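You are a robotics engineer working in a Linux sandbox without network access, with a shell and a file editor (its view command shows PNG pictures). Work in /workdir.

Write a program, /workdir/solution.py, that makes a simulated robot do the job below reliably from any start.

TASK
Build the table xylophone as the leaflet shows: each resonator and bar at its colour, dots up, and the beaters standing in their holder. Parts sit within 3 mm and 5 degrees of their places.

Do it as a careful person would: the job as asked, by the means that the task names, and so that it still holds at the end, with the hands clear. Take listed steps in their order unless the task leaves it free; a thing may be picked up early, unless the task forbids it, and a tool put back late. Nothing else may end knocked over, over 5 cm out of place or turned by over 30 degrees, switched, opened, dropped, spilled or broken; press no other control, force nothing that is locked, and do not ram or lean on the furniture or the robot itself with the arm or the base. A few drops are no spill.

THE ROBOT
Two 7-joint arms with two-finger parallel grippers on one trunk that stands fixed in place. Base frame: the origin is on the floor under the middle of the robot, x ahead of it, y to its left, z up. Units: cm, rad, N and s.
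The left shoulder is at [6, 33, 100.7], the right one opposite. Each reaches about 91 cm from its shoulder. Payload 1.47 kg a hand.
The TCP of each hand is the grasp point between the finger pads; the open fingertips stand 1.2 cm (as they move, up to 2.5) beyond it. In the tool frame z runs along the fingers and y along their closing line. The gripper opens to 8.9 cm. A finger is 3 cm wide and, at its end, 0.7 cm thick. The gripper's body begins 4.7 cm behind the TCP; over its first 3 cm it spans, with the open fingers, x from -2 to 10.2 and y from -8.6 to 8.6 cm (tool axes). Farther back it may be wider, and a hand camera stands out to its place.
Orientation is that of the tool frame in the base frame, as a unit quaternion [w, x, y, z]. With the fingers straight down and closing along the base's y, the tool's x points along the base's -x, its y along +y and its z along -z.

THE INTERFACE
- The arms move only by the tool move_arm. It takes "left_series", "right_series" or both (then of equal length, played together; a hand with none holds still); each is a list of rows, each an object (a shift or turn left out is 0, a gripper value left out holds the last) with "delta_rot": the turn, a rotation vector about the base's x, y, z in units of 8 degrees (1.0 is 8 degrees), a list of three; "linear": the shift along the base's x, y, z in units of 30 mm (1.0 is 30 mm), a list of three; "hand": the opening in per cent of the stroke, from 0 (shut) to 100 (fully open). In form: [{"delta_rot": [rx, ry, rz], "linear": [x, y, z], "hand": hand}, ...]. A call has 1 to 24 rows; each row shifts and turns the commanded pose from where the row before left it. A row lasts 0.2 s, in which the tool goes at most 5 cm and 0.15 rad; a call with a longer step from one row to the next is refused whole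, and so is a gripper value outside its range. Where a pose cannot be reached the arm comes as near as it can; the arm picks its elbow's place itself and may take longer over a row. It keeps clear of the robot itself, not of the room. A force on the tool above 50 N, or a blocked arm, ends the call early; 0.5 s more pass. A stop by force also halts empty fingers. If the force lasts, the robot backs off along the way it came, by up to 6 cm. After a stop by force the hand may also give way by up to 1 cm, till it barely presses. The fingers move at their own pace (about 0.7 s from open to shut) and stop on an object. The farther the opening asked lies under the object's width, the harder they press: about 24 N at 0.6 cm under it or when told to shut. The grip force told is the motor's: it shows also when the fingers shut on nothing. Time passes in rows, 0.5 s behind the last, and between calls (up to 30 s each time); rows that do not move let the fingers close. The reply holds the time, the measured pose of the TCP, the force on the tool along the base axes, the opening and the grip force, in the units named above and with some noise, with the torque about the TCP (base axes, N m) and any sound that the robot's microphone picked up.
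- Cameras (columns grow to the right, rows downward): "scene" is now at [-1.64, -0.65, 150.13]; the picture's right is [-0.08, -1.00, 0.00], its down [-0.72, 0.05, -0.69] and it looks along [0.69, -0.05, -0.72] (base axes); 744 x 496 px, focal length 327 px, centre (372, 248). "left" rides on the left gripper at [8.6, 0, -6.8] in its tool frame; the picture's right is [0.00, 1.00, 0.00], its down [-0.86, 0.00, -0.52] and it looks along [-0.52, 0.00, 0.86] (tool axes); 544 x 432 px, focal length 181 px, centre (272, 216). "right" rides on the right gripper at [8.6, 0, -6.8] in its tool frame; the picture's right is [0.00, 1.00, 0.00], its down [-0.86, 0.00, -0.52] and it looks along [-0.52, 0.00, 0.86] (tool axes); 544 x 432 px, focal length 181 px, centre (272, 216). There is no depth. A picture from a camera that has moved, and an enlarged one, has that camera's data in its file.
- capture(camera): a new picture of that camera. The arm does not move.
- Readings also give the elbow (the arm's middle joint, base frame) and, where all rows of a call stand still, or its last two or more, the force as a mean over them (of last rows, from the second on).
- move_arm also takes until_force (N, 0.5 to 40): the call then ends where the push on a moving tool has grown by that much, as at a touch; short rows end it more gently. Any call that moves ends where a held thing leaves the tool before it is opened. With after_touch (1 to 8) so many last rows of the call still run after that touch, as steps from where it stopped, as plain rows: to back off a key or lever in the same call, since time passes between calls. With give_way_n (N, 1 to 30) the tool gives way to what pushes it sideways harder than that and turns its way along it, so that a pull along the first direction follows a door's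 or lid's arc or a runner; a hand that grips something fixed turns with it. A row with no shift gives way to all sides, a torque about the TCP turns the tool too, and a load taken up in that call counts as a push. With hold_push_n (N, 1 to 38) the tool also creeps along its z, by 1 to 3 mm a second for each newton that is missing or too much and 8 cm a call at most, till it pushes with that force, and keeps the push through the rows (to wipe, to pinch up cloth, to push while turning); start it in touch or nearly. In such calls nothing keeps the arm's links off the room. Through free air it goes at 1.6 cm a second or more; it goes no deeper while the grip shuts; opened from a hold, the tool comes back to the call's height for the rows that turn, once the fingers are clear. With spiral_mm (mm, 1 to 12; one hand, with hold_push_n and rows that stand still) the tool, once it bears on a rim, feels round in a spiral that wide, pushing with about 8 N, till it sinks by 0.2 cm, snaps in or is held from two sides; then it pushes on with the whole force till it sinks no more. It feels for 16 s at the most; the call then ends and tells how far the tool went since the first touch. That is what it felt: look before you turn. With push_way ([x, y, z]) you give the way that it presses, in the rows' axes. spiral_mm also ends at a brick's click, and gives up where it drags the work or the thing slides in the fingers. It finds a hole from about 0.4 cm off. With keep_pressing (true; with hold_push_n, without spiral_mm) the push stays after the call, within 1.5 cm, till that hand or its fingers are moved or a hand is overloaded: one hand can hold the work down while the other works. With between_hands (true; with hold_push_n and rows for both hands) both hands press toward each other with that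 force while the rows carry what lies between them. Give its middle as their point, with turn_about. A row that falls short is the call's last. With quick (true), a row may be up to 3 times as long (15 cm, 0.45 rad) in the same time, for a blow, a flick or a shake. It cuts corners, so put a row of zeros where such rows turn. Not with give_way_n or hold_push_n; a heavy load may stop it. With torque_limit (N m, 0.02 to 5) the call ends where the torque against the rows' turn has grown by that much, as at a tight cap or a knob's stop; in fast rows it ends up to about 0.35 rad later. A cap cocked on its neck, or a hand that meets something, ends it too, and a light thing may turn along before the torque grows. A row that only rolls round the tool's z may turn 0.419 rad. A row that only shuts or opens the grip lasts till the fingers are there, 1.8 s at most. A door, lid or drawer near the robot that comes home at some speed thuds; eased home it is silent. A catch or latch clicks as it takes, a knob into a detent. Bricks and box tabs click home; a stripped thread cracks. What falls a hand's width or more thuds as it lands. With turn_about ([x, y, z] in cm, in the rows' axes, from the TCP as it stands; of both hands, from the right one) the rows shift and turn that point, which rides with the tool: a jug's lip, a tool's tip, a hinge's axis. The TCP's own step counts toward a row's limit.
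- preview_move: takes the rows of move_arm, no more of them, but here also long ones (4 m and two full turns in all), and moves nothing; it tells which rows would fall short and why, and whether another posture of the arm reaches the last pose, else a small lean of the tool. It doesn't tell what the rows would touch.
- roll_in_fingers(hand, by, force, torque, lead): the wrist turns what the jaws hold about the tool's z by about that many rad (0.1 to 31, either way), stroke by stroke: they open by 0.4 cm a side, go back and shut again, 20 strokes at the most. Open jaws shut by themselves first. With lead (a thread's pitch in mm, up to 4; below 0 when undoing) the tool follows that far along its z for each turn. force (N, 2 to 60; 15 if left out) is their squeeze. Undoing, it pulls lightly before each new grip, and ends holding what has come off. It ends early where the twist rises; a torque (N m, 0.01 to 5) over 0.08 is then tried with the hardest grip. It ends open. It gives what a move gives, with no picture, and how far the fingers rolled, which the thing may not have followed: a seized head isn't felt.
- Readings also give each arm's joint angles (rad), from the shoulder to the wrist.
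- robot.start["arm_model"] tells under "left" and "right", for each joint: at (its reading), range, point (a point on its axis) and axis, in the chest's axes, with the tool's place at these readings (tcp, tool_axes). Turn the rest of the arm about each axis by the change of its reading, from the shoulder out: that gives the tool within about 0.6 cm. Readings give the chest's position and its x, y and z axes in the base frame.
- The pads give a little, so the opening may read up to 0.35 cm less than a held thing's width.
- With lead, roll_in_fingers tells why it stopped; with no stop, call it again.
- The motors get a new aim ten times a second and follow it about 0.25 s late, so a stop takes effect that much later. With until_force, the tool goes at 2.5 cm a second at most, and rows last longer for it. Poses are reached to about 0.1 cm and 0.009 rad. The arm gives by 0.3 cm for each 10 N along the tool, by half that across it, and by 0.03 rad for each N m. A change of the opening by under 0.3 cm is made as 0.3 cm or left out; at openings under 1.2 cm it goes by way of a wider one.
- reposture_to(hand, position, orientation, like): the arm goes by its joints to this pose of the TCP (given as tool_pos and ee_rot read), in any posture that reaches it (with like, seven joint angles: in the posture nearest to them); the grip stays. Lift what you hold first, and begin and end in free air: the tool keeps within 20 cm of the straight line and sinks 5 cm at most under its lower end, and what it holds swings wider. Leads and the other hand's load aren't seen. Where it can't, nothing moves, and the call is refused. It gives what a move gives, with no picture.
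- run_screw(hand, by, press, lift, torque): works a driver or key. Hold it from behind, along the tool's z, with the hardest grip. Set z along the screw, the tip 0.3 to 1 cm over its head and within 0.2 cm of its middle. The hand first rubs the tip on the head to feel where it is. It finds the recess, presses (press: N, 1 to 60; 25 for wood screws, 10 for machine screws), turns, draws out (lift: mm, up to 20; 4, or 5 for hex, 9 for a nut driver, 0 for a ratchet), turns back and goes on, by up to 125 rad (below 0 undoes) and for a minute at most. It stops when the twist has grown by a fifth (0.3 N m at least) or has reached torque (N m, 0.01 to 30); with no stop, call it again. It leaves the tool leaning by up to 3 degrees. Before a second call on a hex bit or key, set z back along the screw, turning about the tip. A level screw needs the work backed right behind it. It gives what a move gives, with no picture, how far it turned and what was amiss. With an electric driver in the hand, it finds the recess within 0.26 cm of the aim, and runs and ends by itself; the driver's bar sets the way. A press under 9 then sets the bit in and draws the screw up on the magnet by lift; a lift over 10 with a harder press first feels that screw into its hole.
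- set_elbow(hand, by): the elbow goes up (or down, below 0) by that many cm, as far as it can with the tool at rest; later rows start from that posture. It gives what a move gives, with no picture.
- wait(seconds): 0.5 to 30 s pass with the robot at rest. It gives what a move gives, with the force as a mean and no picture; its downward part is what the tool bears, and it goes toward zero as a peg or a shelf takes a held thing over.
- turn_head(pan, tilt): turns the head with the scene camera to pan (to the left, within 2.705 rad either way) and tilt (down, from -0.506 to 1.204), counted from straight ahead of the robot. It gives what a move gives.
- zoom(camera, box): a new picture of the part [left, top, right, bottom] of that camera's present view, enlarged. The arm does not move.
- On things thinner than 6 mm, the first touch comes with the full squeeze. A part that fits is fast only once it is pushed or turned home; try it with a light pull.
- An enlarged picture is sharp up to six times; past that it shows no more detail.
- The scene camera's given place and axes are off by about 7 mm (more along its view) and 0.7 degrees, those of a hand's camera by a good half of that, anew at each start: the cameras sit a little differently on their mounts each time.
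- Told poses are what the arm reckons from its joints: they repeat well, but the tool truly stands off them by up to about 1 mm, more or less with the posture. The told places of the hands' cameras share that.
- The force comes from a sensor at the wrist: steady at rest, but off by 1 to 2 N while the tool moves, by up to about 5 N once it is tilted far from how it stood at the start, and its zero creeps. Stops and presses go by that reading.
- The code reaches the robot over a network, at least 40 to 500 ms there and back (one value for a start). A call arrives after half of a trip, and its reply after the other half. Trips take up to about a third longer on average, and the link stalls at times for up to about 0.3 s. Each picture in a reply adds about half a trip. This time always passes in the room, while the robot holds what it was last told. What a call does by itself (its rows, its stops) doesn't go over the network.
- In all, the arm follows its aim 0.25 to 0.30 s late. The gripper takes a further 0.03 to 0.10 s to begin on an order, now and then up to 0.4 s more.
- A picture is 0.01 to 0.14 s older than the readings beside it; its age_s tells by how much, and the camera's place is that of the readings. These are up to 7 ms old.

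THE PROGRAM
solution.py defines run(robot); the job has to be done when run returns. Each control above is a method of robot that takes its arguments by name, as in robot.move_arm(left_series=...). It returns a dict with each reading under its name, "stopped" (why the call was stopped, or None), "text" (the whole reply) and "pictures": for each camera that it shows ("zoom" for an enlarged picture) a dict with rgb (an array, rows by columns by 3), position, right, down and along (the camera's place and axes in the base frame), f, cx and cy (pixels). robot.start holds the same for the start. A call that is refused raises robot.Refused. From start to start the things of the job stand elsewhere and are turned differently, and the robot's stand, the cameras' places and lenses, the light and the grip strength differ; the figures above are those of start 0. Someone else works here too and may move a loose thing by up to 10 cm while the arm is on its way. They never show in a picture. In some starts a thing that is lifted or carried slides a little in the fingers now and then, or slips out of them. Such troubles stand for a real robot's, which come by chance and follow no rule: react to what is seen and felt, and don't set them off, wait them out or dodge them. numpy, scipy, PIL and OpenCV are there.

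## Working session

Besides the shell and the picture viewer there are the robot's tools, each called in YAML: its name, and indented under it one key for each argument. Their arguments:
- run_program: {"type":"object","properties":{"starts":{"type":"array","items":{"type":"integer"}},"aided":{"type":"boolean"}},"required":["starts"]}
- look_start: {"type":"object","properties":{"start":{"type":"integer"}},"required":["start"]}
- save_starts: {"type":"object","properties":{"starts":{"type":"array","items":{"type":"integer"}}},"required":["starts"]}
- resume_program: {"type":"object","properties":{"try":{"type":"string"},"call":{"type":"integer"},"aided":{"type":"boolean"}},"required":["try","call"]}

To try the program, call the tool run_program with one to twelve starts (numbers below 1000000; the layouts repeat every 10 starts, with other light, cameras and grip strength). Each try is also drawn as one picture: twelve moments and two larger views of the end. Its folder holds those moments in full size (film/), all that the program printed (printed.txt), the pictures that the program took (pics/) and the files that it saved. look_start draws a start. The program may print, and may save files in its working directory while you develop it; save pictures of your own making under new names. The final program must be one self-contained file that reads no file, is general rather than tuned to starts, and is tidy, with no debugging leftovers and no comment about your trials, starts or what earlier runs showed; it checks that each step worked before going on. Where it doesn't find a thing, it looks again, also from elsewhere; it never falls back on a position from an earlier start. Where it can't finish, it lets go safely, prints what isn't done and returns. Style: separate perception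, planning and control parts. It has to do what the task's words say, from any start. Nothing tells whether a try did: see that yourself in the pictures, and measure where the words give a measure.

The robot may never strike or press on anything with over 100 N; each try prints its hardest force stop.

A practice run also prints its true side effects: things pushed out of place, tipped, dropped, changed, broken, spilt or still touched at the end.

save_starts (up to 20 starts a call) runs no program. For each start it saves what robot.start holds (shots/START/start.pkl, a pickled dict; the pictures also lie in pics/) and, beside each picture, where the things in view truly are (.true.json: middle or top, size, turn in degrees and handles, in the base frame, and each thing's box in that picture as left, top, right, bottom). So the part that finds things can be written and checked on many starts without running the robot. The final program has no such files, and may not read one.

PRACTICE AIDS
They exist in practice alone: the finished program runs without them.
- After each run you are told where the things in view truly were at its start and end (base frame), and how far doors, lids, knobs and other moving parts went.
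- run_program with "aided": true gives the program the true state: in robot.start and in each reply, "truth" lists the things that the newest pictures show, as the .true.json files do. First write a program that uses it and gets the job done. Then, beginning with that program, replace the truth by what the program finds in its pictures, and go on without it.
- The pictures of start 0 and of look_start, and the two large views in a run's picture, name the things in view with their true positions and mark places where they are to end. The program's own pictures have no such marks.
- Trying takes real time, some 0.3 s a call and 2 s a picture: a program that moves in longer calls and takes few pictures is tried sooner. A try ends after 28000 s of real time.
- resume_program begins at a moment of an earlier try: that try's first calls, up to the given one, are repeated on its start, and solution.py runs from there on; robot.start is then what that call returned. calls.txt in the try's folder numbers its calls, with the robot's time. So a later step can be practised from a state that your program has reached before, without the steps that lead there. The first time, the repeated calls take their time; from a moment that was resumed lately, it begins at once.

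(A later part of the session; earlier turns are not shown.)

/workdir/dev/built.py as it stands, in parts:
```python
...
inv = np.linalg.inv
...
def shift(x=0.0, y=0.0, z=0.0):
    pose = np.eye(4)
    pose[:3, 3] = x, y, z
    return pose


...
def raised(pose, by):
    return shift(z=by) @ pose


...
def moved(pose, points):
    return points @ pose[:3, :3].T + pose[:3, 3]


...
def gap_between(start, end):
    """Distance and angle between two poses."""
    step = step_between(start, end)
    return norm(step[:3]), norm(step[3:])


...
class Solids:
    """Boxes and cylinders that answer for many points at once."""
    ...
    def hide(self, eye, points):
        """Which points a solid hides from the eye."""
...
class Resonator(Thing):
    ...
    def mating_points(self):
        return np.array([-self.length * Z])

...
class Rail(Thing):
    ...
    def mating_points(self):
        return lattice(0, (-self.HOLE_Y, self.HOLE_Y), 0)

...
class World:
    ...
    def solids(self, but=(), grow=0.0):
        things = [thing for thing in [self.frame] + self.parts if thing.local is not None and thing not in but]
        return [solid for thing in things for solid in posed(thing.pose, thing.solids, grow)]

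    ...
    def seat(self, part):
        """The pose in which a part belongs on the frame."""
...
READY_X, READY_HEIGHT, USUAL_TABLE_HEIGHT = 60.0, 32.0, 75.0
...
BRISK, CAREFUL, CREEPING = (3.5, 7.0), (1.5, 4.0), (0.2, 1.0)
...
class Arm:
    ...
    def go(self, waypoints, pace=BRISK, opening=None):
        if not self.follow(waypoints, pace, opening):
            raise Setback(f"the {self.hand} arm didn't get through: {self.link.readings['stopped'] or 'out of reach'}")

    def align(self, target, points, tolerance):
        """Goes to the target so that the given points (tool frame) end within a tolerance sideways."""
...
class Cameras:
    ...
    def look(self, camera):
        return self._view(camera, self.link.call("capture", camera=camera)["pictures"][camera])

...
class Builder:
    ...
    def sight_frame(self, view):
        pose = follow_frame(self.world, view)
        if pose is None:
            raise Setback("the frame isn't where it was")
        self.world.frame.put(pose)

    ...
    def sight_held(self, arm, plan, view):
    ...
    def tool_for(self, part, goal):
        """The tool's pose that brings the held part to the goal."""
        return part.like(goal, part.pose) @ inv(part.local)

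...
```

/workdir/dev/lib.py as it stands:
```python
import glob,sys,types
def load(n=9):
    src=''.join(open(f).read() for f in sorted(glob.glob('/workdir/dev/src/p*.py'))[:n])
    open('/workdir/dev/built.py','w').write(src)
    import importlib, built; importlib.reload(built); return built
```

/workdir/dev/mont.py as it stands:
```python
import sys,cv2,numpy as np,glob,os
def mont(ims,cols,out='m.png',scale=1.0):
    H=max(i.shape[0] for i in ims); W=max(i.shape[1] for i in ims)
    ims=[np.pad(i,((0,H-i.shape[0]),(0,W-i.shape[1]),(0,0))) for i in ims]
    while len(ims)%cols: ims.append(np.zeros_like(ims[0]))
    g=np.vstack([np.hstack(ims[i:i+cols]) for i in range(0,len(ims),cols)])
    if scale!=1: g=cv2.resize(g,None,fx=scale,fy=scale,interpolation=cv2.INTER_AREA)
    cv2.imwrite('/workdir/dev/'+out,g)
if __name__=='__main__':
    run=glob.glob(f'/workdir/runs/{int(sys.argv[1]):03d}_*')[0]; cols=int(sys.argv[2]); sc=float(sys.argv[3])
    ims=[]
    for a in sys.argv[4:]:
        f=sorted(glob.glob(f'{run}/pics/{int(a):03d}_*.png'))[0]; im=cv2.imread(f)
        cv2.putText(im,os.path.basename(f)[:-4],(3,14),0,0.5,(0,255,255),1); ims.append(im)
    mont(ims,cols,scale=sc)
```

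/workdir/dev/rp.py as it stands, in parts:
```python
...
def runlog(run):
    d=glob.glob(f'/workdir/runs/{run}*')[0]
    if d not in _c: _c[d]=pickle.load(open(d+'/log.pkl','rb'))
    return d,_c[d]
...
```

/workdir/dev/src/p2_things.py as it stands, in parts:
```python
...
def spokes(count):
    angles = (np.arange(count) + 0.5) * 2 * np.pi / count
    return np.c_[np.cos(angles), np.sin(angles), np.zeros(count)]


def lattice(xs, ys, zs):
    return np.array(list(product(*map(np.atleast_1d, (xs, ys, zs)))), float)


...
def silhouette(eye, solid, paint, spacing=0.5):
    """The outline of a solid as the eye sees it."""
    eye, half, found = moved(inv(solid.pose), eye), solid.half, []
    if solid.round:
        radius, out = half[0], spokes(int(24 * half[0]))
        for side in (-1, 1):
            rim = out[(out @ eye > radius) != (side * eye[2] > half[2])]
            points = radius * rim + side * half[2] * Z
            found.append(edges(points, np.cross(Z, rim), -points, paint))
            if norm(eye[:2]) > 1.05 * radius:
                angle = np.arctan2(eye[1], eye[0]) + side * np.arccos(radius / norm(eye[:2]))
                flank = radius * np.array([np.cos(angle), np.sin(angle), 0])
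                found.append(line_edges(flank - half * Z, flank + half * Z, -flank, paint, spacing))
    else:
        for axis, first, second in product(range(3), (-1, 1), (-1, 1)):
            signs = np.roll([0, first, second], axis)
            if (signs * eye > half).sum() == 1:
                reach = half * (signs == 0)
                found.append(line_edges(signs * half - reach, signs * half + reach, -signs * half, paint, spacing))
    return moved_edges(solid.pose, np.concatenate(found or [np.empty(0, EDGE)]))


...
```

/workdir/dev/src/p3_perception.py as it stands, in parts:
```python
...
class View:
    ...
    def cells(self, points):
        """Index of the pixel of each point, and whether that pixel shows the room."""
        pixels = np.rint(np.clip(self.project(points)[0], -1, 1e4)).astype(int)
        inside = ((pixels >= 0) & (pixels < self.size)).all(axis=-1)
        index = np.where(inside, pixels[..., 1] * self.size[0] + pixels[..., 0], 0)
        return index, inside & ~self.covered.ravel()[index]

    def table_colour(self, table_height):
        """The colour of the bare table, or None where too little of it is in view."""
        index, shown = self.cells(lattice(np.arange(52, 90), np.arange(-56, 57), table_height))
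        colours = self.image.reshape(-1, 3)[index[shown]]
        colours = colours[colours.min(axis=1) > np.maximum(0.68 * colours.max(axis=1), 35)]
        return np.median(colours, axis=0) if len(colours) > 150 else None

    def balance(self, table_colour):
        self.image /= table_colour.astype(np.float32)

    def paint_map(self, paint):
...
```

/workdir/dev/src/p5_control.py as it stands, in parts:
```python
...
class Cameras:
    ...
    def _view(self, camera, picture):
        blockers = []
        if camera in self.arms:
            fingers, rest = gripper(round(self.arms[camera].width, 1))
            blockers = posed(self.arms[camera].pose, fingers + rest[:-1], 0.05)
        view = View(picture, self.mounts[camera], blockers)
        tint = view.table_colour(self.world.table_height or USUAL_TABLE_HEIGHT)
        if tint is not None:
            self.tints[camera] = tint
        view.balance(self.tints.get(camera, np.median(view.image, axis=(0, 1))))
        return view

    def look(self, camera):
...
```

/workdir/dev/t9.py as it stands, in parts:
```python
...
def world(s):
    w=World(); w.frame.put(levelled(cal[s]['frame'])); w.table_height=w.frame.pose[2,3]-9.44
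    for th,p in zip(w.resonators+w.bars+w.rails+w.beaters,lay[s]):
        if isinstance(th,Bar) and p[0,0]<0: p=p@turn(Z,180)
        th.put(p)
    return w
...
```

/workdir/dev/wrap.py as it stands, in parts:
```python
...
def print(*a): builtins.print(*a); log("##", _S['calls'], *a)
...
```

```bash
cd /workdir/dev; cat mk.py wrap.py rp.py; ls; ls ../runs
```

```text
"""mk.py [final | RUN CALL]"""
import glob,sys,pickle,base64
src=''.join(open(f).read() for f in sorted(glob.glob('/workdir/dev/src/p*.py')))
if sys.argv[1:]!=['final']:
    res='RESUME=None\n'
    if sys.argv[1:]:
        L=pickle.load(open(glob.glob(f'/workdir/runs/{sys.argv[1]}*')[0]+'/log.pkl','rb')); s=L['states'][int(sys.argv[2])]; s['model']=L['model']
        res=f"import base64,pickle\nRESUME=pickle.loads(base64.b64decode({base64.b64encode(pickle.dumps(s))!r}))\n"
    src+='\n'+res+open('/workdir/dev/wrap.py').read()
open('/workdir/solution.py','w').write(src); compile(src,'s','exec')


# ---------------- development wrapper ----------------
import builtins, pickle, time, traceback, os, sys
np.set_printoptions(precision=2, suppress=True, linewidth=200)
_LOG = open("out.txt", "w"); _S = dict(calls=0, b=None, looks=[], t0=time.process_time())
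def log(*a): builtins.print(*a, file=_LOG, flush=True)
def print(*a): builtins.print(*a); log("##", _S['calls'], *a)
def desc(T): return f"{T[:3,3]} az{heading(T[:3,2]):.1f} p{np.degrees(np.arccos(-T[2,2])):.1f} r{np.degrees(np.arcsin(T[2,1])):.1f}"
def snapshot():
    b = _S['b']; w = b.world
    nm = lambda h: None if h is None else 'frame' if h is w.frame else h.hand
    return dict(h=w.table_height, things=[(t.local, nm(t.holder)) for t in [w.frame] + w.parts], seated={w.parts.index(p): s for p, s in w.seated.items()},
                mounts=dict(b.cameras.mounts), tints=dict(b.cameras.tints), area=b.area, parked={h: a.parked for h, a in b.arms.items()},
                read={k: v for k, v in b.link.readings.items() if k not in ('pictures', 'text', 'truth')}, call=_S['calls'])
_call = Link.call
def call(self, control, **k):
    _S['calls'] += 1
    r = _call(self, control, **k)
    if control not in ('capture', 'zoom', 'turn_head'):
        h = k.get('hand') or ('left' if 'left_series' in k else 'right'); a = _S['b'].arms[h]
        log(f"{_S['calls']:4d} t{r['time_s']:.0f} {control[:4]} {h[0]} n{len(k.get(h+'_series',[]))} {desc(a.pose)} w{a.width} F{r[h+'_contact_force']}", 'G' if 'until_force' in k else '', (r['stopped'] or '')[:150], ' '.join(l for l in r['text'].split('\n') if 'sound' in l.lower())[:150])
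    return r
Link.call = call
_view = Cameras._view
def view_(self, camera, picture):
    v = _view(self, camera, picture); s = snapshot(); s['cam'] = camera; s['pic'] = {k: x for k, x in picture.items() if k != 'rgb'}; _S['looks'].append(s)
    log(f"{_S['calls']:4d} look {camera}"); return v
Cameras._view = view_
_track = track
def track(world, thing, views, pose, doubt, reach, axes=np.eye(3)):
    f = _track(world, thing, views, pose, doubt, reach, axes); fn = sys._getframe(1).f_code.co_name
    if fn in ('follow_held','follow_frame') and reach >= 0.6: return f
    if fn in ('follow_frame', 'follow_held', 'seated_pose') or fn == 'follow_loose' and (thing is _S.get('part') or f.support < 0.6):
        log(f"       {fn} {thing.name} {step_between(pose, thing.like(f.pose, pose) if thing is not world.frame else f.pose)} s{f.support:.2f} n{f.count}")
    return f
_fh = follow_held
def follow_held(world, part, view, gripped):
    p = _fh(world, part, view, gripped)
    if p is None or gap_between(p, gripped)[0] > 0.2 or gap_between(p, gripped)[1] > 2: log("       SLID", None if p is None else step_between(np.eye(4), inv(gripped) @ p))
    return p
_co = Builder.carry_out
def co(self, plan):
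    _S['part'] = plan.part
    log(f"== {_S['calls']} cpu{time.process_time()-_S['t0']:.0f} {plan.part.name} {plan.hand} c{plan.cost:.1f}/{plan.grasp.cost:.1f} {'STAGE' if plan.spot is not None else ''} pick {desc(plan.carry[0])} o{plan.opening} place {desc(plan.carry[-1])}")
    _S.setdefault('states', {})[_S['calls']] = snapshot()
    return _co(self, plan)
Builder.carry_out = co
_init = Builder.__init__
def init(self, robot):
    if RESUME: robot.start.setdefault('arm_model', RESUME['model']); [robot.start.setdefault(k, v) for k, v in RESUME['read'].items()]
    _init(self, robot); _S['b'] = self
    if RESUME:
        s = RESUME; w = self.world; _S['calls'] = s['call']
        def bearings():
            w.table_height = s['h']
            for t, (l, h) in zip([w.frame] + w.parts, s['things']): t.local = l; t.holder = None if h is None else w.frame if h == 'frame' else self.arms[h]
            w.seated.update({w.parts[i]: x for i, x in s['seated'].items()}); self.cameras.mounts = s['mounts']; self.cameras.tints = s['tints']; self.area = s['area']
            for h, a in self.arms.items(): a.parked = s['parked'][h]
        self.get_ready = bearings
Builder.__init__ = init
_run = run
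def run(robot):
    try: _run(robot)
    except Exception: print(traceback.format_exc())
    log('cpu', round(time.process_time() - _S['t0']), 'calls', _S['calls'])
    pickle.dump(dict(looks=_S['looks'], states=_S.get('states'), end=snapshot(), model=robot.start['arm_model']), open('log.pkl', 'wb'))
import lib; B=lib.load(); from built import *
import pickle,glob,sys,time,viz
from mont import mont
np.set_printoptions(precision=2,suppress=True,linewidth=200)
class FA:
    def __init__(s,read,hand):
        s.hand=hand; s.pose=shift(*read[hand+'_tool_pos']); s.pose[:3,:3]=Rotation.from_quat(np.roll(read[hand+'_ee_rot'],-1)).as_matrix(); s.width=read[hand+'_width']
_c={}
def runlog(run):
    d=glob.glob(f'/workdir/runs/{run}*')[0]
    if d not in _c: _c[d]=pickle.load(open(d+'/log.pkl','rb'))
    return d,_c[d]
def mkworld(s):
    w=World(); arms={h:FA(s['read'],h) for h in HANDS}; w.table_height=s['h']
    for t,(l,h) in zip([w.frame]+w.parts,s['things']): t.local=l; t.holder=None if h is None else w.frame if h=='frame' else arms[h]
    w.seated.update({w.parts[i]:x for i,x in s['seated'].items()}); return w,arms
def picfile(d,L,call):
    f=sorted(glob.glob(f'{d}/pics/*.png'),key=lambda p:int(p.split('/')[-1].split('_')[0]))
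    i=[l['call'] for l in L['looks']].index(call); p=f[i-len(L['looks'])]
    import json; j=json.load(open(p[:-3]+'json')); assert np.allclose(j['position'],L['looks'][i]['pic']['position'],atol=.02),(len(f),len(L['looks']))
    return p
def moment(run,call):
    d,L=runlog(run); s=next(l for l in L['looks'] if l['call']==call); w,arms=mkworld(s)
    pic=dict(s['pic'],rgb=cv2.imread(picfile(d,L,call))[:,:,::-1])
    C=Cameras(None,arms,w); C.mounts=s['mounts']; C.tints=dict(s['tints']); v=C._view(s['cam'],pic); v.rgb=pic['rgb']; v.cam=s['cam']
    return w,arms,v
def named(w,n): return next(t for t in [w.frame]+w.parts if t.name.startswith(n))
def overlay(v,things=(),fits=(),S=2,crop=None):
    im=cv2.resize(v.rgb[:,:,::-1],None,fx=S,fy=S,interpolation=cv2.INTER_CUBIC)
    for t,p in things:
        viz.dots(im,v.project(moved(p,t.outline(moved(inv(p),v.eye))['point']))[0],(255,255,0),0.7,S)
    viz.draw(B,v,fits,S,im)
    return im if crop is None else im[int(crop[1]*S):int(crop[3]*S),int(crop[0]*S):int(crop[2]*S)]
if __name__=='__main__':
    # rp.py RUN COLS SCALE crop|- calls...
    crop=None if sys.argv[4]=='-' else list(map(int,sys.argv[4].split(','))); ims=[]
    for c in sys.argv[5:]:
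        w,a,v=moment(sys.argv[1],int(c)); im=overlay(v,[(t,t.pose) for t in w.parts if t.local is not None and t.holder in a.values()],S=float(sys.argv[3]),crop=crop).copy()
        cv2.putText(im,c,(3,14),0,0.5,(0,255,255),1); ims.append(im)
    mont(ims,int(sys.argv[2]))
b1.py
b2.py
b3.py
b4.py
b5.py
b6.py
b7.py
ba.pkl
built.py
c1.py
cal.pkl
data.py
e1.py
e2.py
e3.py
e4.py
e5.py
e6.py
e7.py
k2.py
k3.py
kin.py
lay.pkl
lib.py
m.png
m1.png
m2.png
meas.py
mk.py
mont.py
o1
o2
rp.py
src
t1.py
t10.py
t11.py
t12.py
t13.py
t14.py
t15.py
t16.py
t2.py
t3.py
t4.py
t5.py
t6.py
t7.py
t8.py
t9.py
viz.py
wrap.py
xlib.py
002_start1
003_start0
004_start0
005_start0
006_start0
007_start0
008_start0
009_start0
010_start10
010_start11
010_start12
010_start13
010_start14
010_start15
010_start16
010_start17
010_start18
010_start19
011_start0
012_start0
013_start0
014_start0
```

```bash
cd /workdir; cat runs/014_start0/out.txt | tail -80; ls runs/014_start0; ls start0/pics
```

```text
== 447 cpu0 beater 2 right c1.0/0.0  pick [ 73.37 -36.01  77.06] az0.3 p42.0 r-0.3 o3.2 place [ 82.96 -19.6   87.58] az21.1 p45.4 r0.1
 448 t759 move r n10 [ 60.   -35.94 106.09] az0.8 p42.1 r-0.1 w1.67 F[0.3, -1.4, 0.2]   
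 449 t760 repo r n0 [ 59.98 -36.02 106.03] az0.1 p41.9 r0.0 w1.67 F[0.6, -1.4, 0.2]   
 450 t763 move r n10 [ 73.38 -36.07  86.05] az0.6 p41.9 r-0.5 w3.16 F[0.4, -1.4, 0.2]   
 451 look right
       follow_loose beater 2 [ 0.15  0.32 -0.04 -0.03  0.04 -0.72] s0.99 n138
 452 t765 move r n6 [ 73.53 -35.77  79.55] az-0.4 p41.9 r-0.5 w3.16 F[0.5, -1.1, 0.1]   
 453 look right
       follow_loose beater 2 [ 0.   -0.02 -0.01 -0.    0.01 -0.  ] s1.00 n115
 454 t766 move r n2 [ 73.51 -35.77  79.54] az-0.4 p41.8 r-0.5 w3.16 F[0.5, -1.2, 0.1]   
 455 t770 move r n12 [ 73.52 -35.87  77.4 ] az-0.4 p41.8 r-0.5 w3.16 F[0.5, -1.2, 0.2] G  
 456 t772 move r n11 [ 73.53 -35.86  76.92] az-0.2 p41.8 r-0.5 w3.16 F[0.8, -1.1, 0.5] G stopped in row 8 (right hand): the force on the tool changed by as much as was asked; the commanded pose now lies on the row's line, as far along as t 
 457 t773 move r n2 [ 73.52 -35.87  77.02] az-0.4 p41.8 r-0.5 w3.16 F[0.6, -0.9, 0.1]   
 458 t774 move r n1 [ 73.52 -35.88  77.02] az-0.4 p41.8 r-0.5 w0.78 F[0.5, -1.2, 0.0]   
 459 t776 move r n3 [ 73.56 -35.89  79.04] az-0.4 p41.8 r-0.5 w0.78 F[0.4, -1.1, -0.2]   
 460 t781 move r n24 [ 81.41 -22.27  93.31] az21.0 p41.8 r-17.9 w0.78 F[0.2, -1.7, 0.0]   
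 461 t783 move r n7 [ 83.01 -19.48  93.87] az21.5 p45.3 r0.2 w0.78 F[0.1, -1.6, 0.0]   
 462 look right
       follow_held beater 2 [ 0.  0.  0. -0.  0. -0.] s0.00 n0
       SLID None
## 462 beater 2: the beater 2 isn't in the fingers as it was
## 462 Stopped: the beater 2 isn't in the fingers as it was
## 462 Not in place: beater 1, beater 2
cpu 1 calls 462
calls.txt
film
film.png
log.pkl
out.txt
pics
printed.txt
solution.py
000_left.json
000_left.png
000_right.json
000_right.png
000_scene.json
000_scene.png
```

View /workdir/start0/pics/000_scene.png

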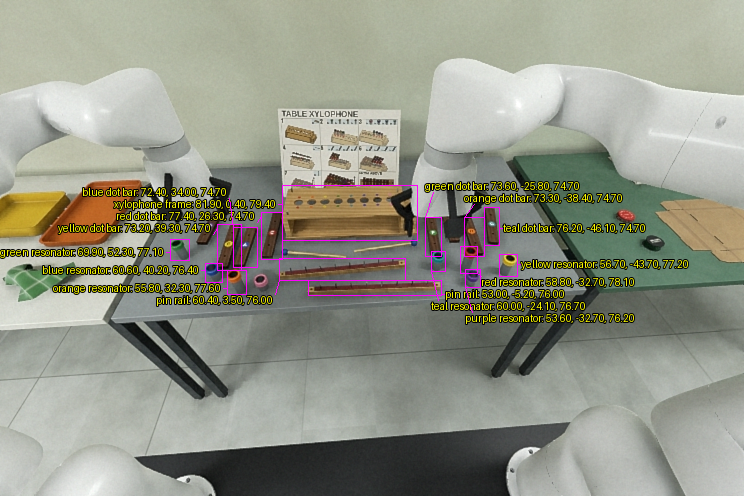

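```bash
cd /workdir/dev; export OMP_NUM_THREADS=1; python3 rp.py 014 1 2 - 462; cat lib.py mont.py
```

```text
import glob,sys,types
def load(n=9):
    src=''.join(open(f).read() for f in sorted(glob.glob('/workdir/dev/src/p*.py'))[:n])
    open('/workdir/dev/built.py','w').write(src)
    import importlib, built; importlib.reload(built); return built
import sys,cv2,numpy as np,glob,os
def mont(ims,cols,out='m.png',scale=1.0):
    H=max(i.shape[0] for i in ims); W=max(i.shape[1] for i in ims)
    ims=[np.pad(i,((0,H-i.shape[0]),(0,W-i.shape[1]),(0,0))) for i in ims]
    while len(ims)%cols: ims.append(np.zeros_like(ims[0]))
    g=np.vstack([np.hstack(ims[i:i+cols]) for i in range(0,len(ims),cols)])
    if scale!=1: g=cv2.resize(g,None,fx=scale,fy=scale,interpolation=cv2.INTER_AREA)
    cv2.imwrite('/workdir/dev/'+out,g)
if __name__=='__main__':
    run=glob.glob(f'/workdir/runs/{int(sys.argv[1]):03d}_*')[0]; cols=int(sys.argv[2]); sc=float(sys.argv[3])
    ims=[]
    for a in sys.argv[4:]:
        f=sorted(glob.glob(f'{run}/pics/{int(a):03d}_*.png'))[0]; im=cv2.imread(f)
        cv2.putText(im,os.path.basename(f)[:-4],(3,14),0,0.5,(0,255,255),1); ims.append(im)
    mont(ims,cols,scale=sc)
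```

View /workdir/dev/m.png

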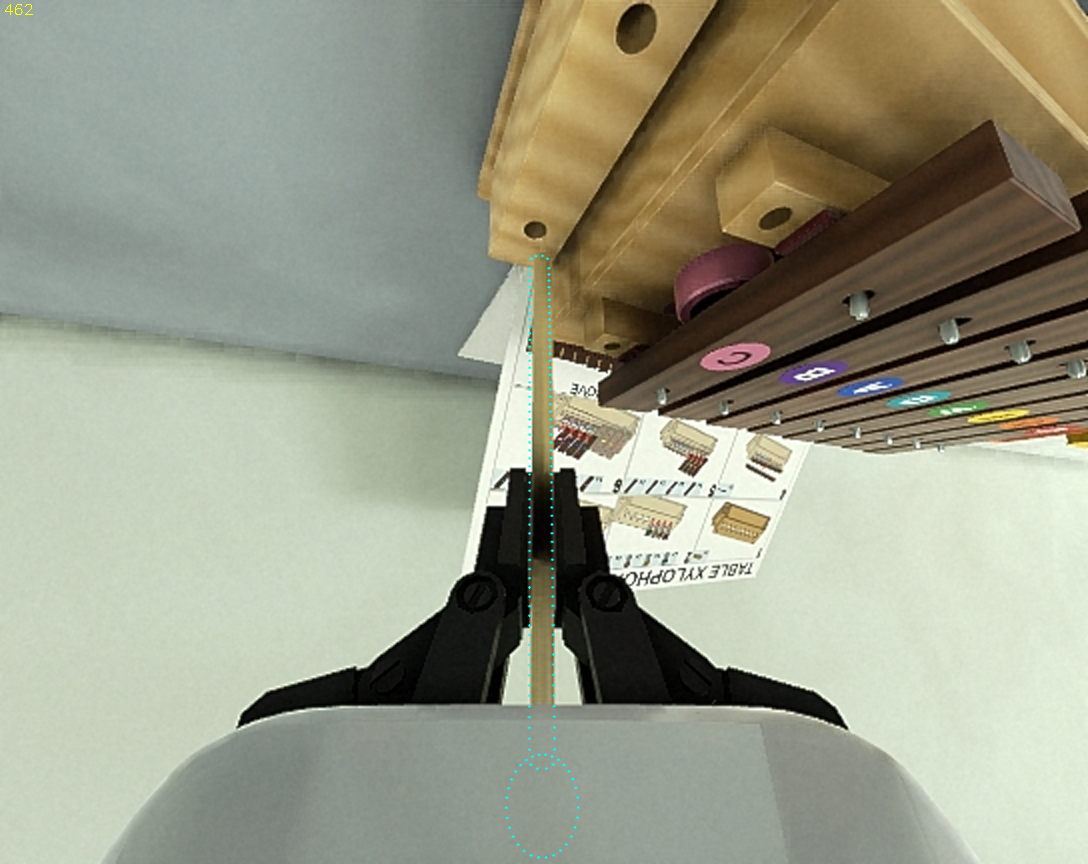

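```bash
cd /workdir/dev; export OMP_NUM_THREADS=1
python3 - <<'E'
import re
def sub(f,a,b):
    s=open(f).read(); assert s.count(a)==1,(f,a,s.count(a)); open(f,'w').write(s.replace(a,b))
sub('src/p3_perception.py','''    def table_colour(self, table_height):
        """The colour of the bare table, or None where too little of it is in view."""
        index, shown = self.cells(lattice(np.arange(52, 90), np.arange(-56, 57), table_height))
        colours = self.image.reshape(-1, 3)[index[shown]]
        colours = colours[colours.min(axis=1) > np.maximum(0.68 * colours.max(axis=1), 35)]
        return np.median(colours, axis=0) if len(colours) > 150 else None

    def balance(self, table_colour):
        self.image /= table_colour.astype(np.float32)
''','''    def balance(self, table_height, tint):
        """Makes the bare table white, and gives its colour; of a known tint only the brightness may change."""
        index, shown = self.cells(lattice(np.arange(52, 90), np.arange(-56, 57), table_height))
        colours = self.image.reshape(-1, 3)[index[shown]]
        if tint is None:
            grey = colours[colours.min(axis=1) > np.maximum(0.68 * colours.max(axis=1), 35)]
            colour = np.median(grey if len(grey) else self.image.reshape(-1, 3), axis=0)
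        else:
            ratios = colours / tint
            gains = ratios[(np.ptp(ratios, axis=1) < 0.1 * ratios[:, 1]) & (np.abs(ratios[:, 1] - 1) < 0.35), 1]
            colour = tint * (np.median(gains) if len(gains) > 150 else 1)
        self.image /= colour.astype(np.float32)
        return colour
''')
sub('src/p5_control.py','''        tint = view.table_colour(self.world.table_height or USUAL_TABLE_HEIGHT)
        if tint is not None:
            self.tints[camera] = tint
        view.balance(self.tints.get(camera, np.median(view.image, axis=(0, 1))))
        return view
''','''        self.tints.setdefault(camera, view.balance(self.world.table_height or USUAL_TABLE_HEIGHT, self.tints.get(camera)))
        return view
''')
sub('src/p2_things.py','spokes(int(24 * half[0]))','spokes(int(12 * half[0] / spacing))')
E
cat > t17.py <<'E'
from rp import *
import rp
for run in ['011','012','013']:
    d,L=runlog(run); seen={}
    for l in L['looks']:
        c=l['cam']; t=l['tints'].get(c)
        if t is not None: seen.setdefault(c,[]).append(np.r_[l['call'],t[1],t/t[1]])
    for c,v in seen.items(): print(run,c); print(np.array(v)[:6])
E
python3 t17.py
```

```text
011 scene
[[  4.   119.35   0.97   1.     0.97]
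 [  5.   140.28   0.96   1.     0.97]
 [ 21.   119.49   0.97   1.     0.97]
 [ 22.   130.61   0.96   1.     0.98]
 [ 24.   121.56   0.97   1.     0.97]
 [ 25.   140.95   0.96   1.     0.97]]
011 left
[[  8.   125.58   0.96   1.     0.98]
 [ 10.   151.08   0.97   1.     0.97]
 [ 30.   128.29   0.96   1.     0.98]
 [ 32.   138.61   0.95   1.     0.98]
 [ 38.   123.63   0.96   1.     0.98]
 [ 40.   129.59   0.96   1.     0.97]]
011 right
[[ 15.   131.6    0.93   1.     0.96]
 [ 17.   125.96   0.93   1.     0.95]
 [ 74.   117.2    0.93   1.     0.96]
 [ 76.   123.48   0.92   1.     0.97]
 [ 83.   126.87   0.92   1.     0.96]
 [ 86.   120.76   0.92   1.     0.96]]
012 right
[[187.   116.88   0.92   1.     0.97]
 [189.   133.5    0.92   1.     0.96]
 [195.   114.82   0.92   1.     0.95]
 [197.   118.66   0.94   1.     0.94]
 [202.   116.67   0.93   1.     0.95]
 [205.   117.82   0.93   1.     0.96]]
012 left
[[210.   125.75   0.96   1.     0.98]
 [212.   120.88   0.96   1.     0.97]
 [218.   127.94   0.99   1.     0.96]
 [220.   114.57   0.98   1.     0.97]
 [228.   114.57   0.98   1.     0.97]
 [231.   130.29   0.97   1.     0.97]]
012 scene
[[239.   129.8    0.95   1.     0.98]
 [240.   153.27   0.95   1.     0.98]
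 [241.   152.21   0.95   1.     0.98]
 [242.   162.83   0.95   1.     0.98]]
013 left
[[210.   130.18   0.96   1.     0.98]
 [212.   125.92   0.96   1.     0.97]
 [218.   114.96   0.99   1.     0.97]
 [220.   124.71   0.98   1.     0.97]
 [228.   124.71   0.98   1.     0.97]
 [231.   123.74   0.98   1.     0.97]]
013 right
[[236.   120.26   0.93   1.     0.96]
 [238.   106.72   0.93   1.     0.96]
 [244.   120.56   0.95   1.     0.96]
 [246.   125.61   0.95   1.     0.95]
 [249.   122.88   0.96   1.     0.95]
 [252.   123.66   0.95   1.     0.94]]
```

```bash
cd /workdir/dev; export OMP_NUM_THREADS=1
cat > ed.py <<'E'
def sub(f,a,b):
    import glob
    f=glob.glob(f'/workdir/dev/src/{f}*')[0]
    s=open(f).read(); assert s.count(a)==1,(f,a,s.count(a)); open(f,'w').write(s.replace(a,b))
E
python3 - <<'E'
from ed import sub
sub('p4','''# approach: from the ready pose''','''def lookout(world, part, hover, eye):
    """The tool's pose from which to aim: for a beater, one that shows its tip clear of other wood."""
    if isinstance(part, Beater):
        others, tip = Solids(world.solids([part], 0.6)), moved(part.local, part.mating_points())
        for offset in sorted(lattice(0, np.arange(-7, 1), (0, 2, 4)), key=norm):
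            pose = shift(*offset) @ hover
            if not others.hide(moved(pose, eye), moved(pose, 3 * tip - 2 * eye))[0]:
                return pose
    return hover


# approach: from the ready pose''')
sub('p6','''        world, part = self.world, plan.part
        for _ in range(5):
            for _ in range(4):
                view = self.cameras.look(arm.hand)
                self.sight_held(arm, plan, view)
                self.sight_frame(view)
                seated = self.tool_for(part, world.seat(part))
                hover, points = raised(seated, part.entry + 0.45), moved(part.local, part.mating_points())
                far = gap_between(arm.pose, hover)[0] > 0.7
                arm.align(hover, points, 0.2 if far else 0.07)
                if not far:
                    break
''','''        world, part = self.world, plan.part
        for _ in range(5):
            for _ in range(4):
                view = self.cameras.look(arm.hand)
                self.sight_held(arm, plan, view)
                self.sight_frame(view)
                seated = self.tool_for(part, world.seat(part))
                hover = raised(seated, part.entry + 0.45)
                station = lookout(world, part, hover, moved(inv(arm.pose), view.eye))
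                if gap_between(arm.pose, station)[0] < (0.7 if station is hover else 1.6):
                    break
                arm.go([station], CAREFUL)
            arm.align(hover, moved(part.local, part.mating_points()), 0.07)
''')
E
python3 mk.py 013 447; grep -n "==" ../runs/013_start0/out.txt
```

```text
1:== 205 cpu0 pin rail 2 left c0.7/0.0  pick [52.16 -5.04 78.7 ] az-1.8 p57.9 r-0.0 o6.2 place [85.98  2.21 88.24] az-4.4 p57.9 r0.0
37:== 231 cpu1 pin rail 1 right c0.4/0.0  pick [59.69  3.46 78.78] az3.1 p57.9 r-0.1 o6.2 place [76.47  2.31 88.22] az2.0 p58.1 r0.0
68:== 252 cpu2 red bar left c0.2/0.0  pick [76.31 26.38 77.12] az-2.4 p56.0 r0.0 o4.5 place [81.14 16.93 88.59] az-1.1 p56.0 r-0.1
101:== 275 cpu4 yellow bar left c0.4/0.0  pick [72.12 39.36 77.13] az0.4 p55.9 r0.0 o4.5 place [80.91  8.48 88.47] az-0.9 p56.0 r0.0
131:== 295 cpu6 orange bar right c2.5/1.1  pick [ 67.76 -38.12  77.25] az-3.1 p47.9 r-0.0 o4.5 place [76.88 12.83 88.71] az-0.8 p48.2 r-0.1
165:== 319 cpu7 green bar right c0.7/0.1  pick [ 70.98 -25.55  77.12] az-5.5 p56.0 r0.0 o4.5 place [79.27  4.35 88.54] az-1.0 p56.0 r-0.3
195:== 339 cpu9 teal bar right c0.6/0.0  pick [ 75.01 -45.91  77.05] az-14.0 p55.9 r-0.0 o4.5 place [80.72  0.23 88.65] az-1.0 p55.9 r-0.2
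224:== 360 cpu10 blue bar left c0.6/0.0  pick [71.25 34.11 77.11] az-4.1 p55.9 r-0.0 o4.5 place [80.65 -3.89 88.73] az-1.3 p55.6 r0.1
256:== 382 cpu11 purple bar left c0.9/0.1  pick [79.71 47.89 77.12] az-5.5 p56.0 r0.1 o4.5 place [79.05 -8.05 88.82] az-1.1 p55.6 r0.3
288:== 404 cpu12 pink bar right c0.5/0.0  pick [ 75.76 -32.28  77.09] az-1.1 p55.9 r0.0 o4.5 place [ 80.46 -12.28  88.94] az-1.2 p55.7 r0.4
322:== 428 cpu16 beater 2 right c2.7/0.9 STAGE pick [ 68.62 -14.2   77.28] az79.1 p44.0 r15.0 o1.7 place [ 70.88 -36.    77.54] az-0.0 p42.0 r0.0
345:== 447 cpu16 beater 2 right c1.0/0.0  pick [ 73.37 -36.01  77.06] az0.3 p42.0 r-0.3 o3.2 place [ 82.96 -19.6   87.58] az21.1 p45.4 r0.1
```

resume_program:
  try: "013_start0"
  call: 447

```text
start 0: the program ran to its end; ended at 887 s after 67 calls; force stops 0; side effects: xylo beater1 is still touched; picture: runs/015_start0/film.png
truly, at the start (base frame, cm): xylophone frame middle [81.9, 0.4, 79.4], turned -91.0 degrees; pin rail middle [53.0, -5.2, 76.0], turned -92.0 degrees; pin rail middle [60.4, 3.5, 76.0], turned -87.0 degrees; red resonator middle [58.8, -32.7, 78.1], turned 87.0 degrees; red dot bar middle [77.4, 26.3, 74.7], turned -92.0 degrees; orange resonator middle [55.8, 32.3, 77.6], turned 85.0 degrees; orange dot bar middle [73.3, -38.4, 74.7], turned -93.0 degrees; yellow resonator middle [56.7, -43.7, 77.2], turned 75.0 degrees; yellow dot bar middle [73.2, 39.3, 74.7], turned -90.0 degrees; green resonator middle [69.9, 52.3, 77.1], turned 105.0 degrees; green dot bar middle [73.6, -25.8, 74.7], turned -95.0 degrees; teal resonator middle [60.0, -24.1, 76.7], turned 120.0 degrees; teal dot bar middle [76.2, -46.1, 74.7], turned -104.0 degrees; blue resonator middle [60.6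, 40.2, 76.4], turned 91.0 degrees; blue dot bar middle [72.4, 34.0, 74.7], turned -94.0 degrees; purple resonator middle [53.6, -32.7, 76.2], turned 93.0 degrees
truly, at the end (base frame, cm): xylophone frame middle [81.9, 0.4, 79.4], turned -91.0 degrees; pin rail middle [86.7, 2.2, 85.4], turned -94.0 degrees; pin rail middle [77.2, 2.3, 85.4], turned -88.0 degrees; red resonator middle [82.2, 17.0, 80.7], turned 107.0 degrees; red dot bar middle [82.3, 17.0, 86.2], turned -91.0 degrees; orange resonator middle [82.2, 12.7, 81.2], turned 73.0 degrees; orange dot bar middle [82.1, 12.8, 86.2], turned -91.0 degrees; yellow resonator middle [82.0, 8.6, 81.6], turned 117.0 degrees; yellow dot bar middle [82.0, 8.7, 86.2], turned -91.0 degrees; green resonator middle [82.0, 4.3, 81.7], turned 84.0 degrees; green dot bar middle [82.1, 4.4, 86.2], turned -91.0 degrees; teal resonator middle [81.9, 0.2, 82.1], turned 123.0 degrees; teal dot bar middle [82.0, 0.3, 86.2], turned -91.0 degrees; blue resonator middle [81.8, -4.1, 82.4], turned 69.0 degrees; blue dot bar middle [81.8, -4.0, 86.2], turned -91.0 degrees; purple dot bar middle [81.6, -8.1, 86.2], turned -91.0 degrees
beater 1: the beater 1 isn't in the fingers as it was
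Stopped: the beater 1 isn't in the fingers as it was
Not in place: beater 1
```

```bash
cd /workdir/dev; export OMP_NUM_THREADS=1; cut -c1-190 ../runs/015_start0/out.txt | tail -n +14
```

```text
 458 t774 move r n1 [ 73.47 -35.89  77.03] az-0.2 p41.9 r-0.6 w0.78 F[0.5, -1.3, 0.1]   
 459 t776 move r n3 [ 73.49 -35.89  79.02] az-0.2 p41.9 r-0.6 w0.78 F[0.5, -1.3, -0.2]   
 460 t782 move r n24 [ 81.39 -22.3   93.3 ] az21.2 p41.8 r-17.8 w0.78 F[0.3, -1.4, 0.2]   
 461 t784 move r n7 [ 82.97 -19.47  93.79] az21.3 p45.4 r0.1 w0.78 F[0.2, -1.4, 0.0]   
 462 look right
       follow_held beater 2 [ 0.02 -0.05 -0.    0.33  0.07 -0.  ] s0.95 n53
       follow_frame frame [-0.15 -0.23  0.3  -0.27  0.17  0.1 ] s0.66 n322
 463 t786 move r n4 [ 82.81 -23.75  93.02] az21.0 p45.3 r-0.5 w0.78 F[0.2, -1.5, 0.1]   
 464 look right
       follow_held beater 2 [-0.02 -0.   -0.04  0.21  0.52 -0.01] s0.97 n78
       follow_frame frame [ 0.11  0.11 -0.04 -0.39 -0.3   0.06] s0.66 n272
 465 t788 move r n4 [ 82.99 -19.69  92.8 ] az20.9 p46.3 r-0.7 w0.78 F[0.1, -1.9, -0.1]   
 466 t793 move r n24 [ 83.04 -19.63  88.04] az20.9 p46.3 r-0.7 w0.78 F[0.1, -1.4, 0.2] G  
 467 t795 move r n4 [ 83.03 -19.67  87.36] az20.9 p46.3 r-0.7 w0.78 F[0.0, -1.6, 0.2] G  
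 468 look right
       follow_held beater 2 [ 0.01 -0.01 -0.    0.32  0.02  0.  ] s1.00 n22
 469 t796 move r n1 [ 83.03 -19.67  87.37] az20.9 p46.3 r-0.7 w3.16 F[0.2, -1.6, 0.3]   
 470 t798 move r n5 [ 83.02 -19.65  92.41] az20.9 p46.3 r-0.7 w3.16 F[0.3, -1.5, 0.1]   
 471 look right
       follow_frame frame [-0.07  0.02 -0.03 -0.32 -0.2   0.28] s0.66 n240
       seated_pose beater 2 [ 0.1   0.54  0.03 -1.48 -0.06 -0.  ] s0.94 n77
== 471 cpu3 beater 1 left c3.1/1.4 STAGE pick [67.66 18.14 77.33] az-75.0 p33.1 r-15.0 o1.7 place [ 57.03 -22.01  77.59] az-20.0 p30.0 r0.0
 472 t804 move r n13 [ 59.97 -19.48 106.03] az20.9 p46.3 r-0.7 w3.16 F[0.2, -1.6, 0.0]   
 473 t809 repo r n0 [ 38.02 -56.   108.04] az0.1 p45.0 r-0.1 w3.16 F[0.7, -1.5, -0.1]   
 474 t813 repo l n0 [ 59.98  18.14 106.04] az-75.0 p32.9 r-14.9 w3.6 F[-1.2, -0.1, -1.1]   
 475 t815 move l n9 [65.3  18.5  86.26] az-75.0 p33.3 r-15.0 w1.71 F[-1.6, -0.3, -1.1]   
 476 look left
       follow_loose beater 1 [ 0.03  0.12 -0.01  0.   -0.    0.1 ] s0.86 n130
 477 t818 move l n6 [67.03 18.35 79.75] az-75.3 p33.3 r-14.9 w1.71 F[-1.5, -0.2, -1.1]   
 478 look left
       follow_loose beater 1 [-0.04  0.03  0.   -0.02 -0.    0.12] s0.98 n144
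 479 t819 move l n2 [67.03 18.35 79.78] az-75.0 p33.3 r-15.0 w1.71 F[-1.4, -0.1, -1.2]   
 480 t822 move l n12 [67.61 18.3  77.72] az-75.0 p33.3 r-15.0 w1.71 F[-1.3, -0.4, -0.8] G  
 481 t825 move l n11 [67.7  18.26 77.23] az-75.3 p33.3 r-14.9 w1.71 F[-1.4, -0.5, -0.4] G stopped in row 9 (left hand): the force on the tool changed by as much as was asked; the commanded p
 482 t826 move l n2 [67.6  18.27 77.33] az-75.0 p33.3 r-15.0 w1.71 F[-1.3, -0.3, -1.4]   
 483 t827 move l n1 [67.6  18.27 77.33] az-75.0 p33.3 r-15.0 w0.81 F[-1.3, -0.5, -1.2]   
 484 t828 move l n3 [67.04 18.29 79.34] az-75.3 p33.3 r-14.9 w0.81 F[-1.2, -0.2, -1.6]   
 485 t833 move l n20 [ 56.94 -21.97  78.73] az-19.5 p30.1 r-0.2 w0.81 F[-1.0, 0.2, -1.3]   
 486 look left
       follow_held beater 1 [-0.1  -0.02  0.02 -0.08 -0.23  0.08] s1.00 n106
 487 t834 move l n2 [ 57.05 -21.97  78.2 ] az-19.5 p30.1 r-0.2 w0.81 F[-0.7, 0.4, -1.0]   
 488 t837 move l n11 [ 57.09 -22.03  77.47] az-19.5 p30.1 r-0.2 w0.81 F[-0.8, 0.6, -0.7] G stopped in row 11 (left hand): the force on the tool changed by as much as was asked; the commanded
 489 t838 move l n1 [ 57.09 -22.03  77.46] az-19.5 p30.1 r-0.2 w1.67 F[-0.9, 0.6, -1.0]   
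 490 t840 move l n4 [ 57.14 -22.01  81.44] az-19.5 p30.1 r-0.2 w1.67 F[-0.9, 0.2, -1.1]   
== 490 cpu4 beater 1 right c1.0/0.0  pick [ 60.96 -23.45  77.06] az-19.8 p42.0 r-0.2 o3.2 place [ 75.79 -19.54  87.32] az21.1 p46.0 r-0.4
 491 t843 move l n12 [ 57.11 -22.03 106.02] az-19.5 p30.1 r-0.2 w1.67 F[-0.7, 0.3, -0.9]   
 492 t846 repo l n0 [ 37.96  56.01 107.98] az0.1 p45.0 r-0.1 w1.67 F[-0.4, 0.9, -0.8]   
 493 t849 repo r n0 [ 59.98 -23.4  106.03] az-20.1 p42.1 r0.1 w3.16 F[0.9, -1.0, -0.3]   
 494 t852 move r n9 [ 60.95 -23.52  86.02] az-19.6 p42.0 r-0.4 w3.16 F[1.0, -0.9, -0.2]   
 495 look right
       follow_loose beater 1 [-0.15 -0.21 -0.05  0.03  0.05  0.31] s0.98 n145
 496 t854 move r n6 [ 60.83 -23.63  79.44] az-19.2 p41.9 r-0.4 w3.16 F[1.2, -1.0, -0.2]   
 497 look right
       follow_loose beater 1 [-0.04 -0.01 -0.    0.   -0.01  0.13] s0.95 n112
 498 t855 move r n2 [ 60.82 -23.63  79.46] az-19.3 p41.9 r-0.4 w3.16 F[1.0, -1.0, -0.1]   
 499 t859 move r n12 [ 60.76 -23.57  77.37] az-19.2 p41.9 r-0.4 w3.16 F[1.1, -1.0, -0.3] G  
 500 t861 move r n11 [ 60.78 -23.57  76.91] az-19.2 p41.9 r-0.4 w3.16 F[1.0, -0.9, 0.0] G stopped in row 8 (right hand): the force on the tool changed by as much as was asked; the commanded 
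 501 t862 move r n2 [ 60.77 -23.59  77.03] az-19.3 p41.9 r-0.4 w3.16 F[0.8, -0.8, -0.2]   
 502 t863 move r n1 [ 60.77 -23.59  77.02] az-19.3 p41.9 r-0.4 w0.81 F[0.9, -1.0, -0.3]   
 503 t864 move r n3 [ 60.84 -23.66  79.07] az-19.3 p41.9 r-0.4 w0.81 F[1.3, -0.8, -0.4]   
 504 t870 move r n24 [ 73.72 -20.19  93.79] az20.5 p41.0 r-13.5 w0.78 F[-0.1, -1.4, 0.1]   
 505 t872 move r n6 [ 75.72 -19.67  93.58] az21.0 p45.9 r-0.3 w0.78 F[0.2, -1.3, 0.0]   
 506 look right
       follow_held beater 1 [-0.01 -0.01  0.    0.17  0.35 -0.  ] s0.94 n30
       follow_frame frame [-0.1  -0.08  0.3   0.11  0.21 -0.36] s0.77 n416
 507 t874 move r n6 [ 75.55 -26.79  93.04] az21.2 p46.1 r0.0 w0.78 F[0.3, -1.6, 0.0]   
 508 look right
       follow_held beater 1 [-0.03  0.04 -0.05  0.15  0.51  0.  ] s0.99 n74
       follow_frame frame [ 0.18  0.13  0.19  0.33 -0.48  0.16] s0.76 n392
 509 t877 move r n6 [ 75.81 -19.69  92.8 ] az21.0 p46.8 r-0.1 w0.78 F[0.4, -1.6, 0.1]   
 510 t878 move r n2 [ 75.79 -19.57  92.77] az21.2 p46.9 r-0.0 w0.78 F[0.5, -1.5, 0.0]   
 511 t879 move r n2 [ 75.92 -19.56  92.76] az21.2 p46.9 r-0.0 w0.78 F[0.2, -1.5, -0.1]   
 512 t885 move r n24 [ 75.92 -19.47  88.22] az21.2 p46.9 r-0.0 w0.78 F[0.5, -1.7, 0.1] G  
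 513 t887 move r n5 [ 75.92 -19.49  87.46] az21.2 p46.9 r-0.0 w0.78 F[0.3, -1.4, 0.1] G  
 514 look right
       follow_held beater 1 [-0.    0.02 -0.   -0.02 -0.02 -0.  ] s1.00 n12
       SLID None
## 514 beater 1: the beater 1 isn't in the fingers as it was
## 514 Stopped: the beater 1 isn't in the fingers as it was
## 514 Not in place: beater 1
cpu 5 calls 514
```

```bash
cd /workdir/dev; export OMP_NUM_THREADS=1; python3 rp.py 015 2 1.3 - 464 471 508 514; ls ../runs/015_start0/film
```

```text
00_754s.png
01_754s.png
02_795s.png
03_795s.png
04_795s.png
05_837s.png
06_837s.png
07_885s.png
08_885s.png
09_885s.png
10_887s.png
11_887s.png
```

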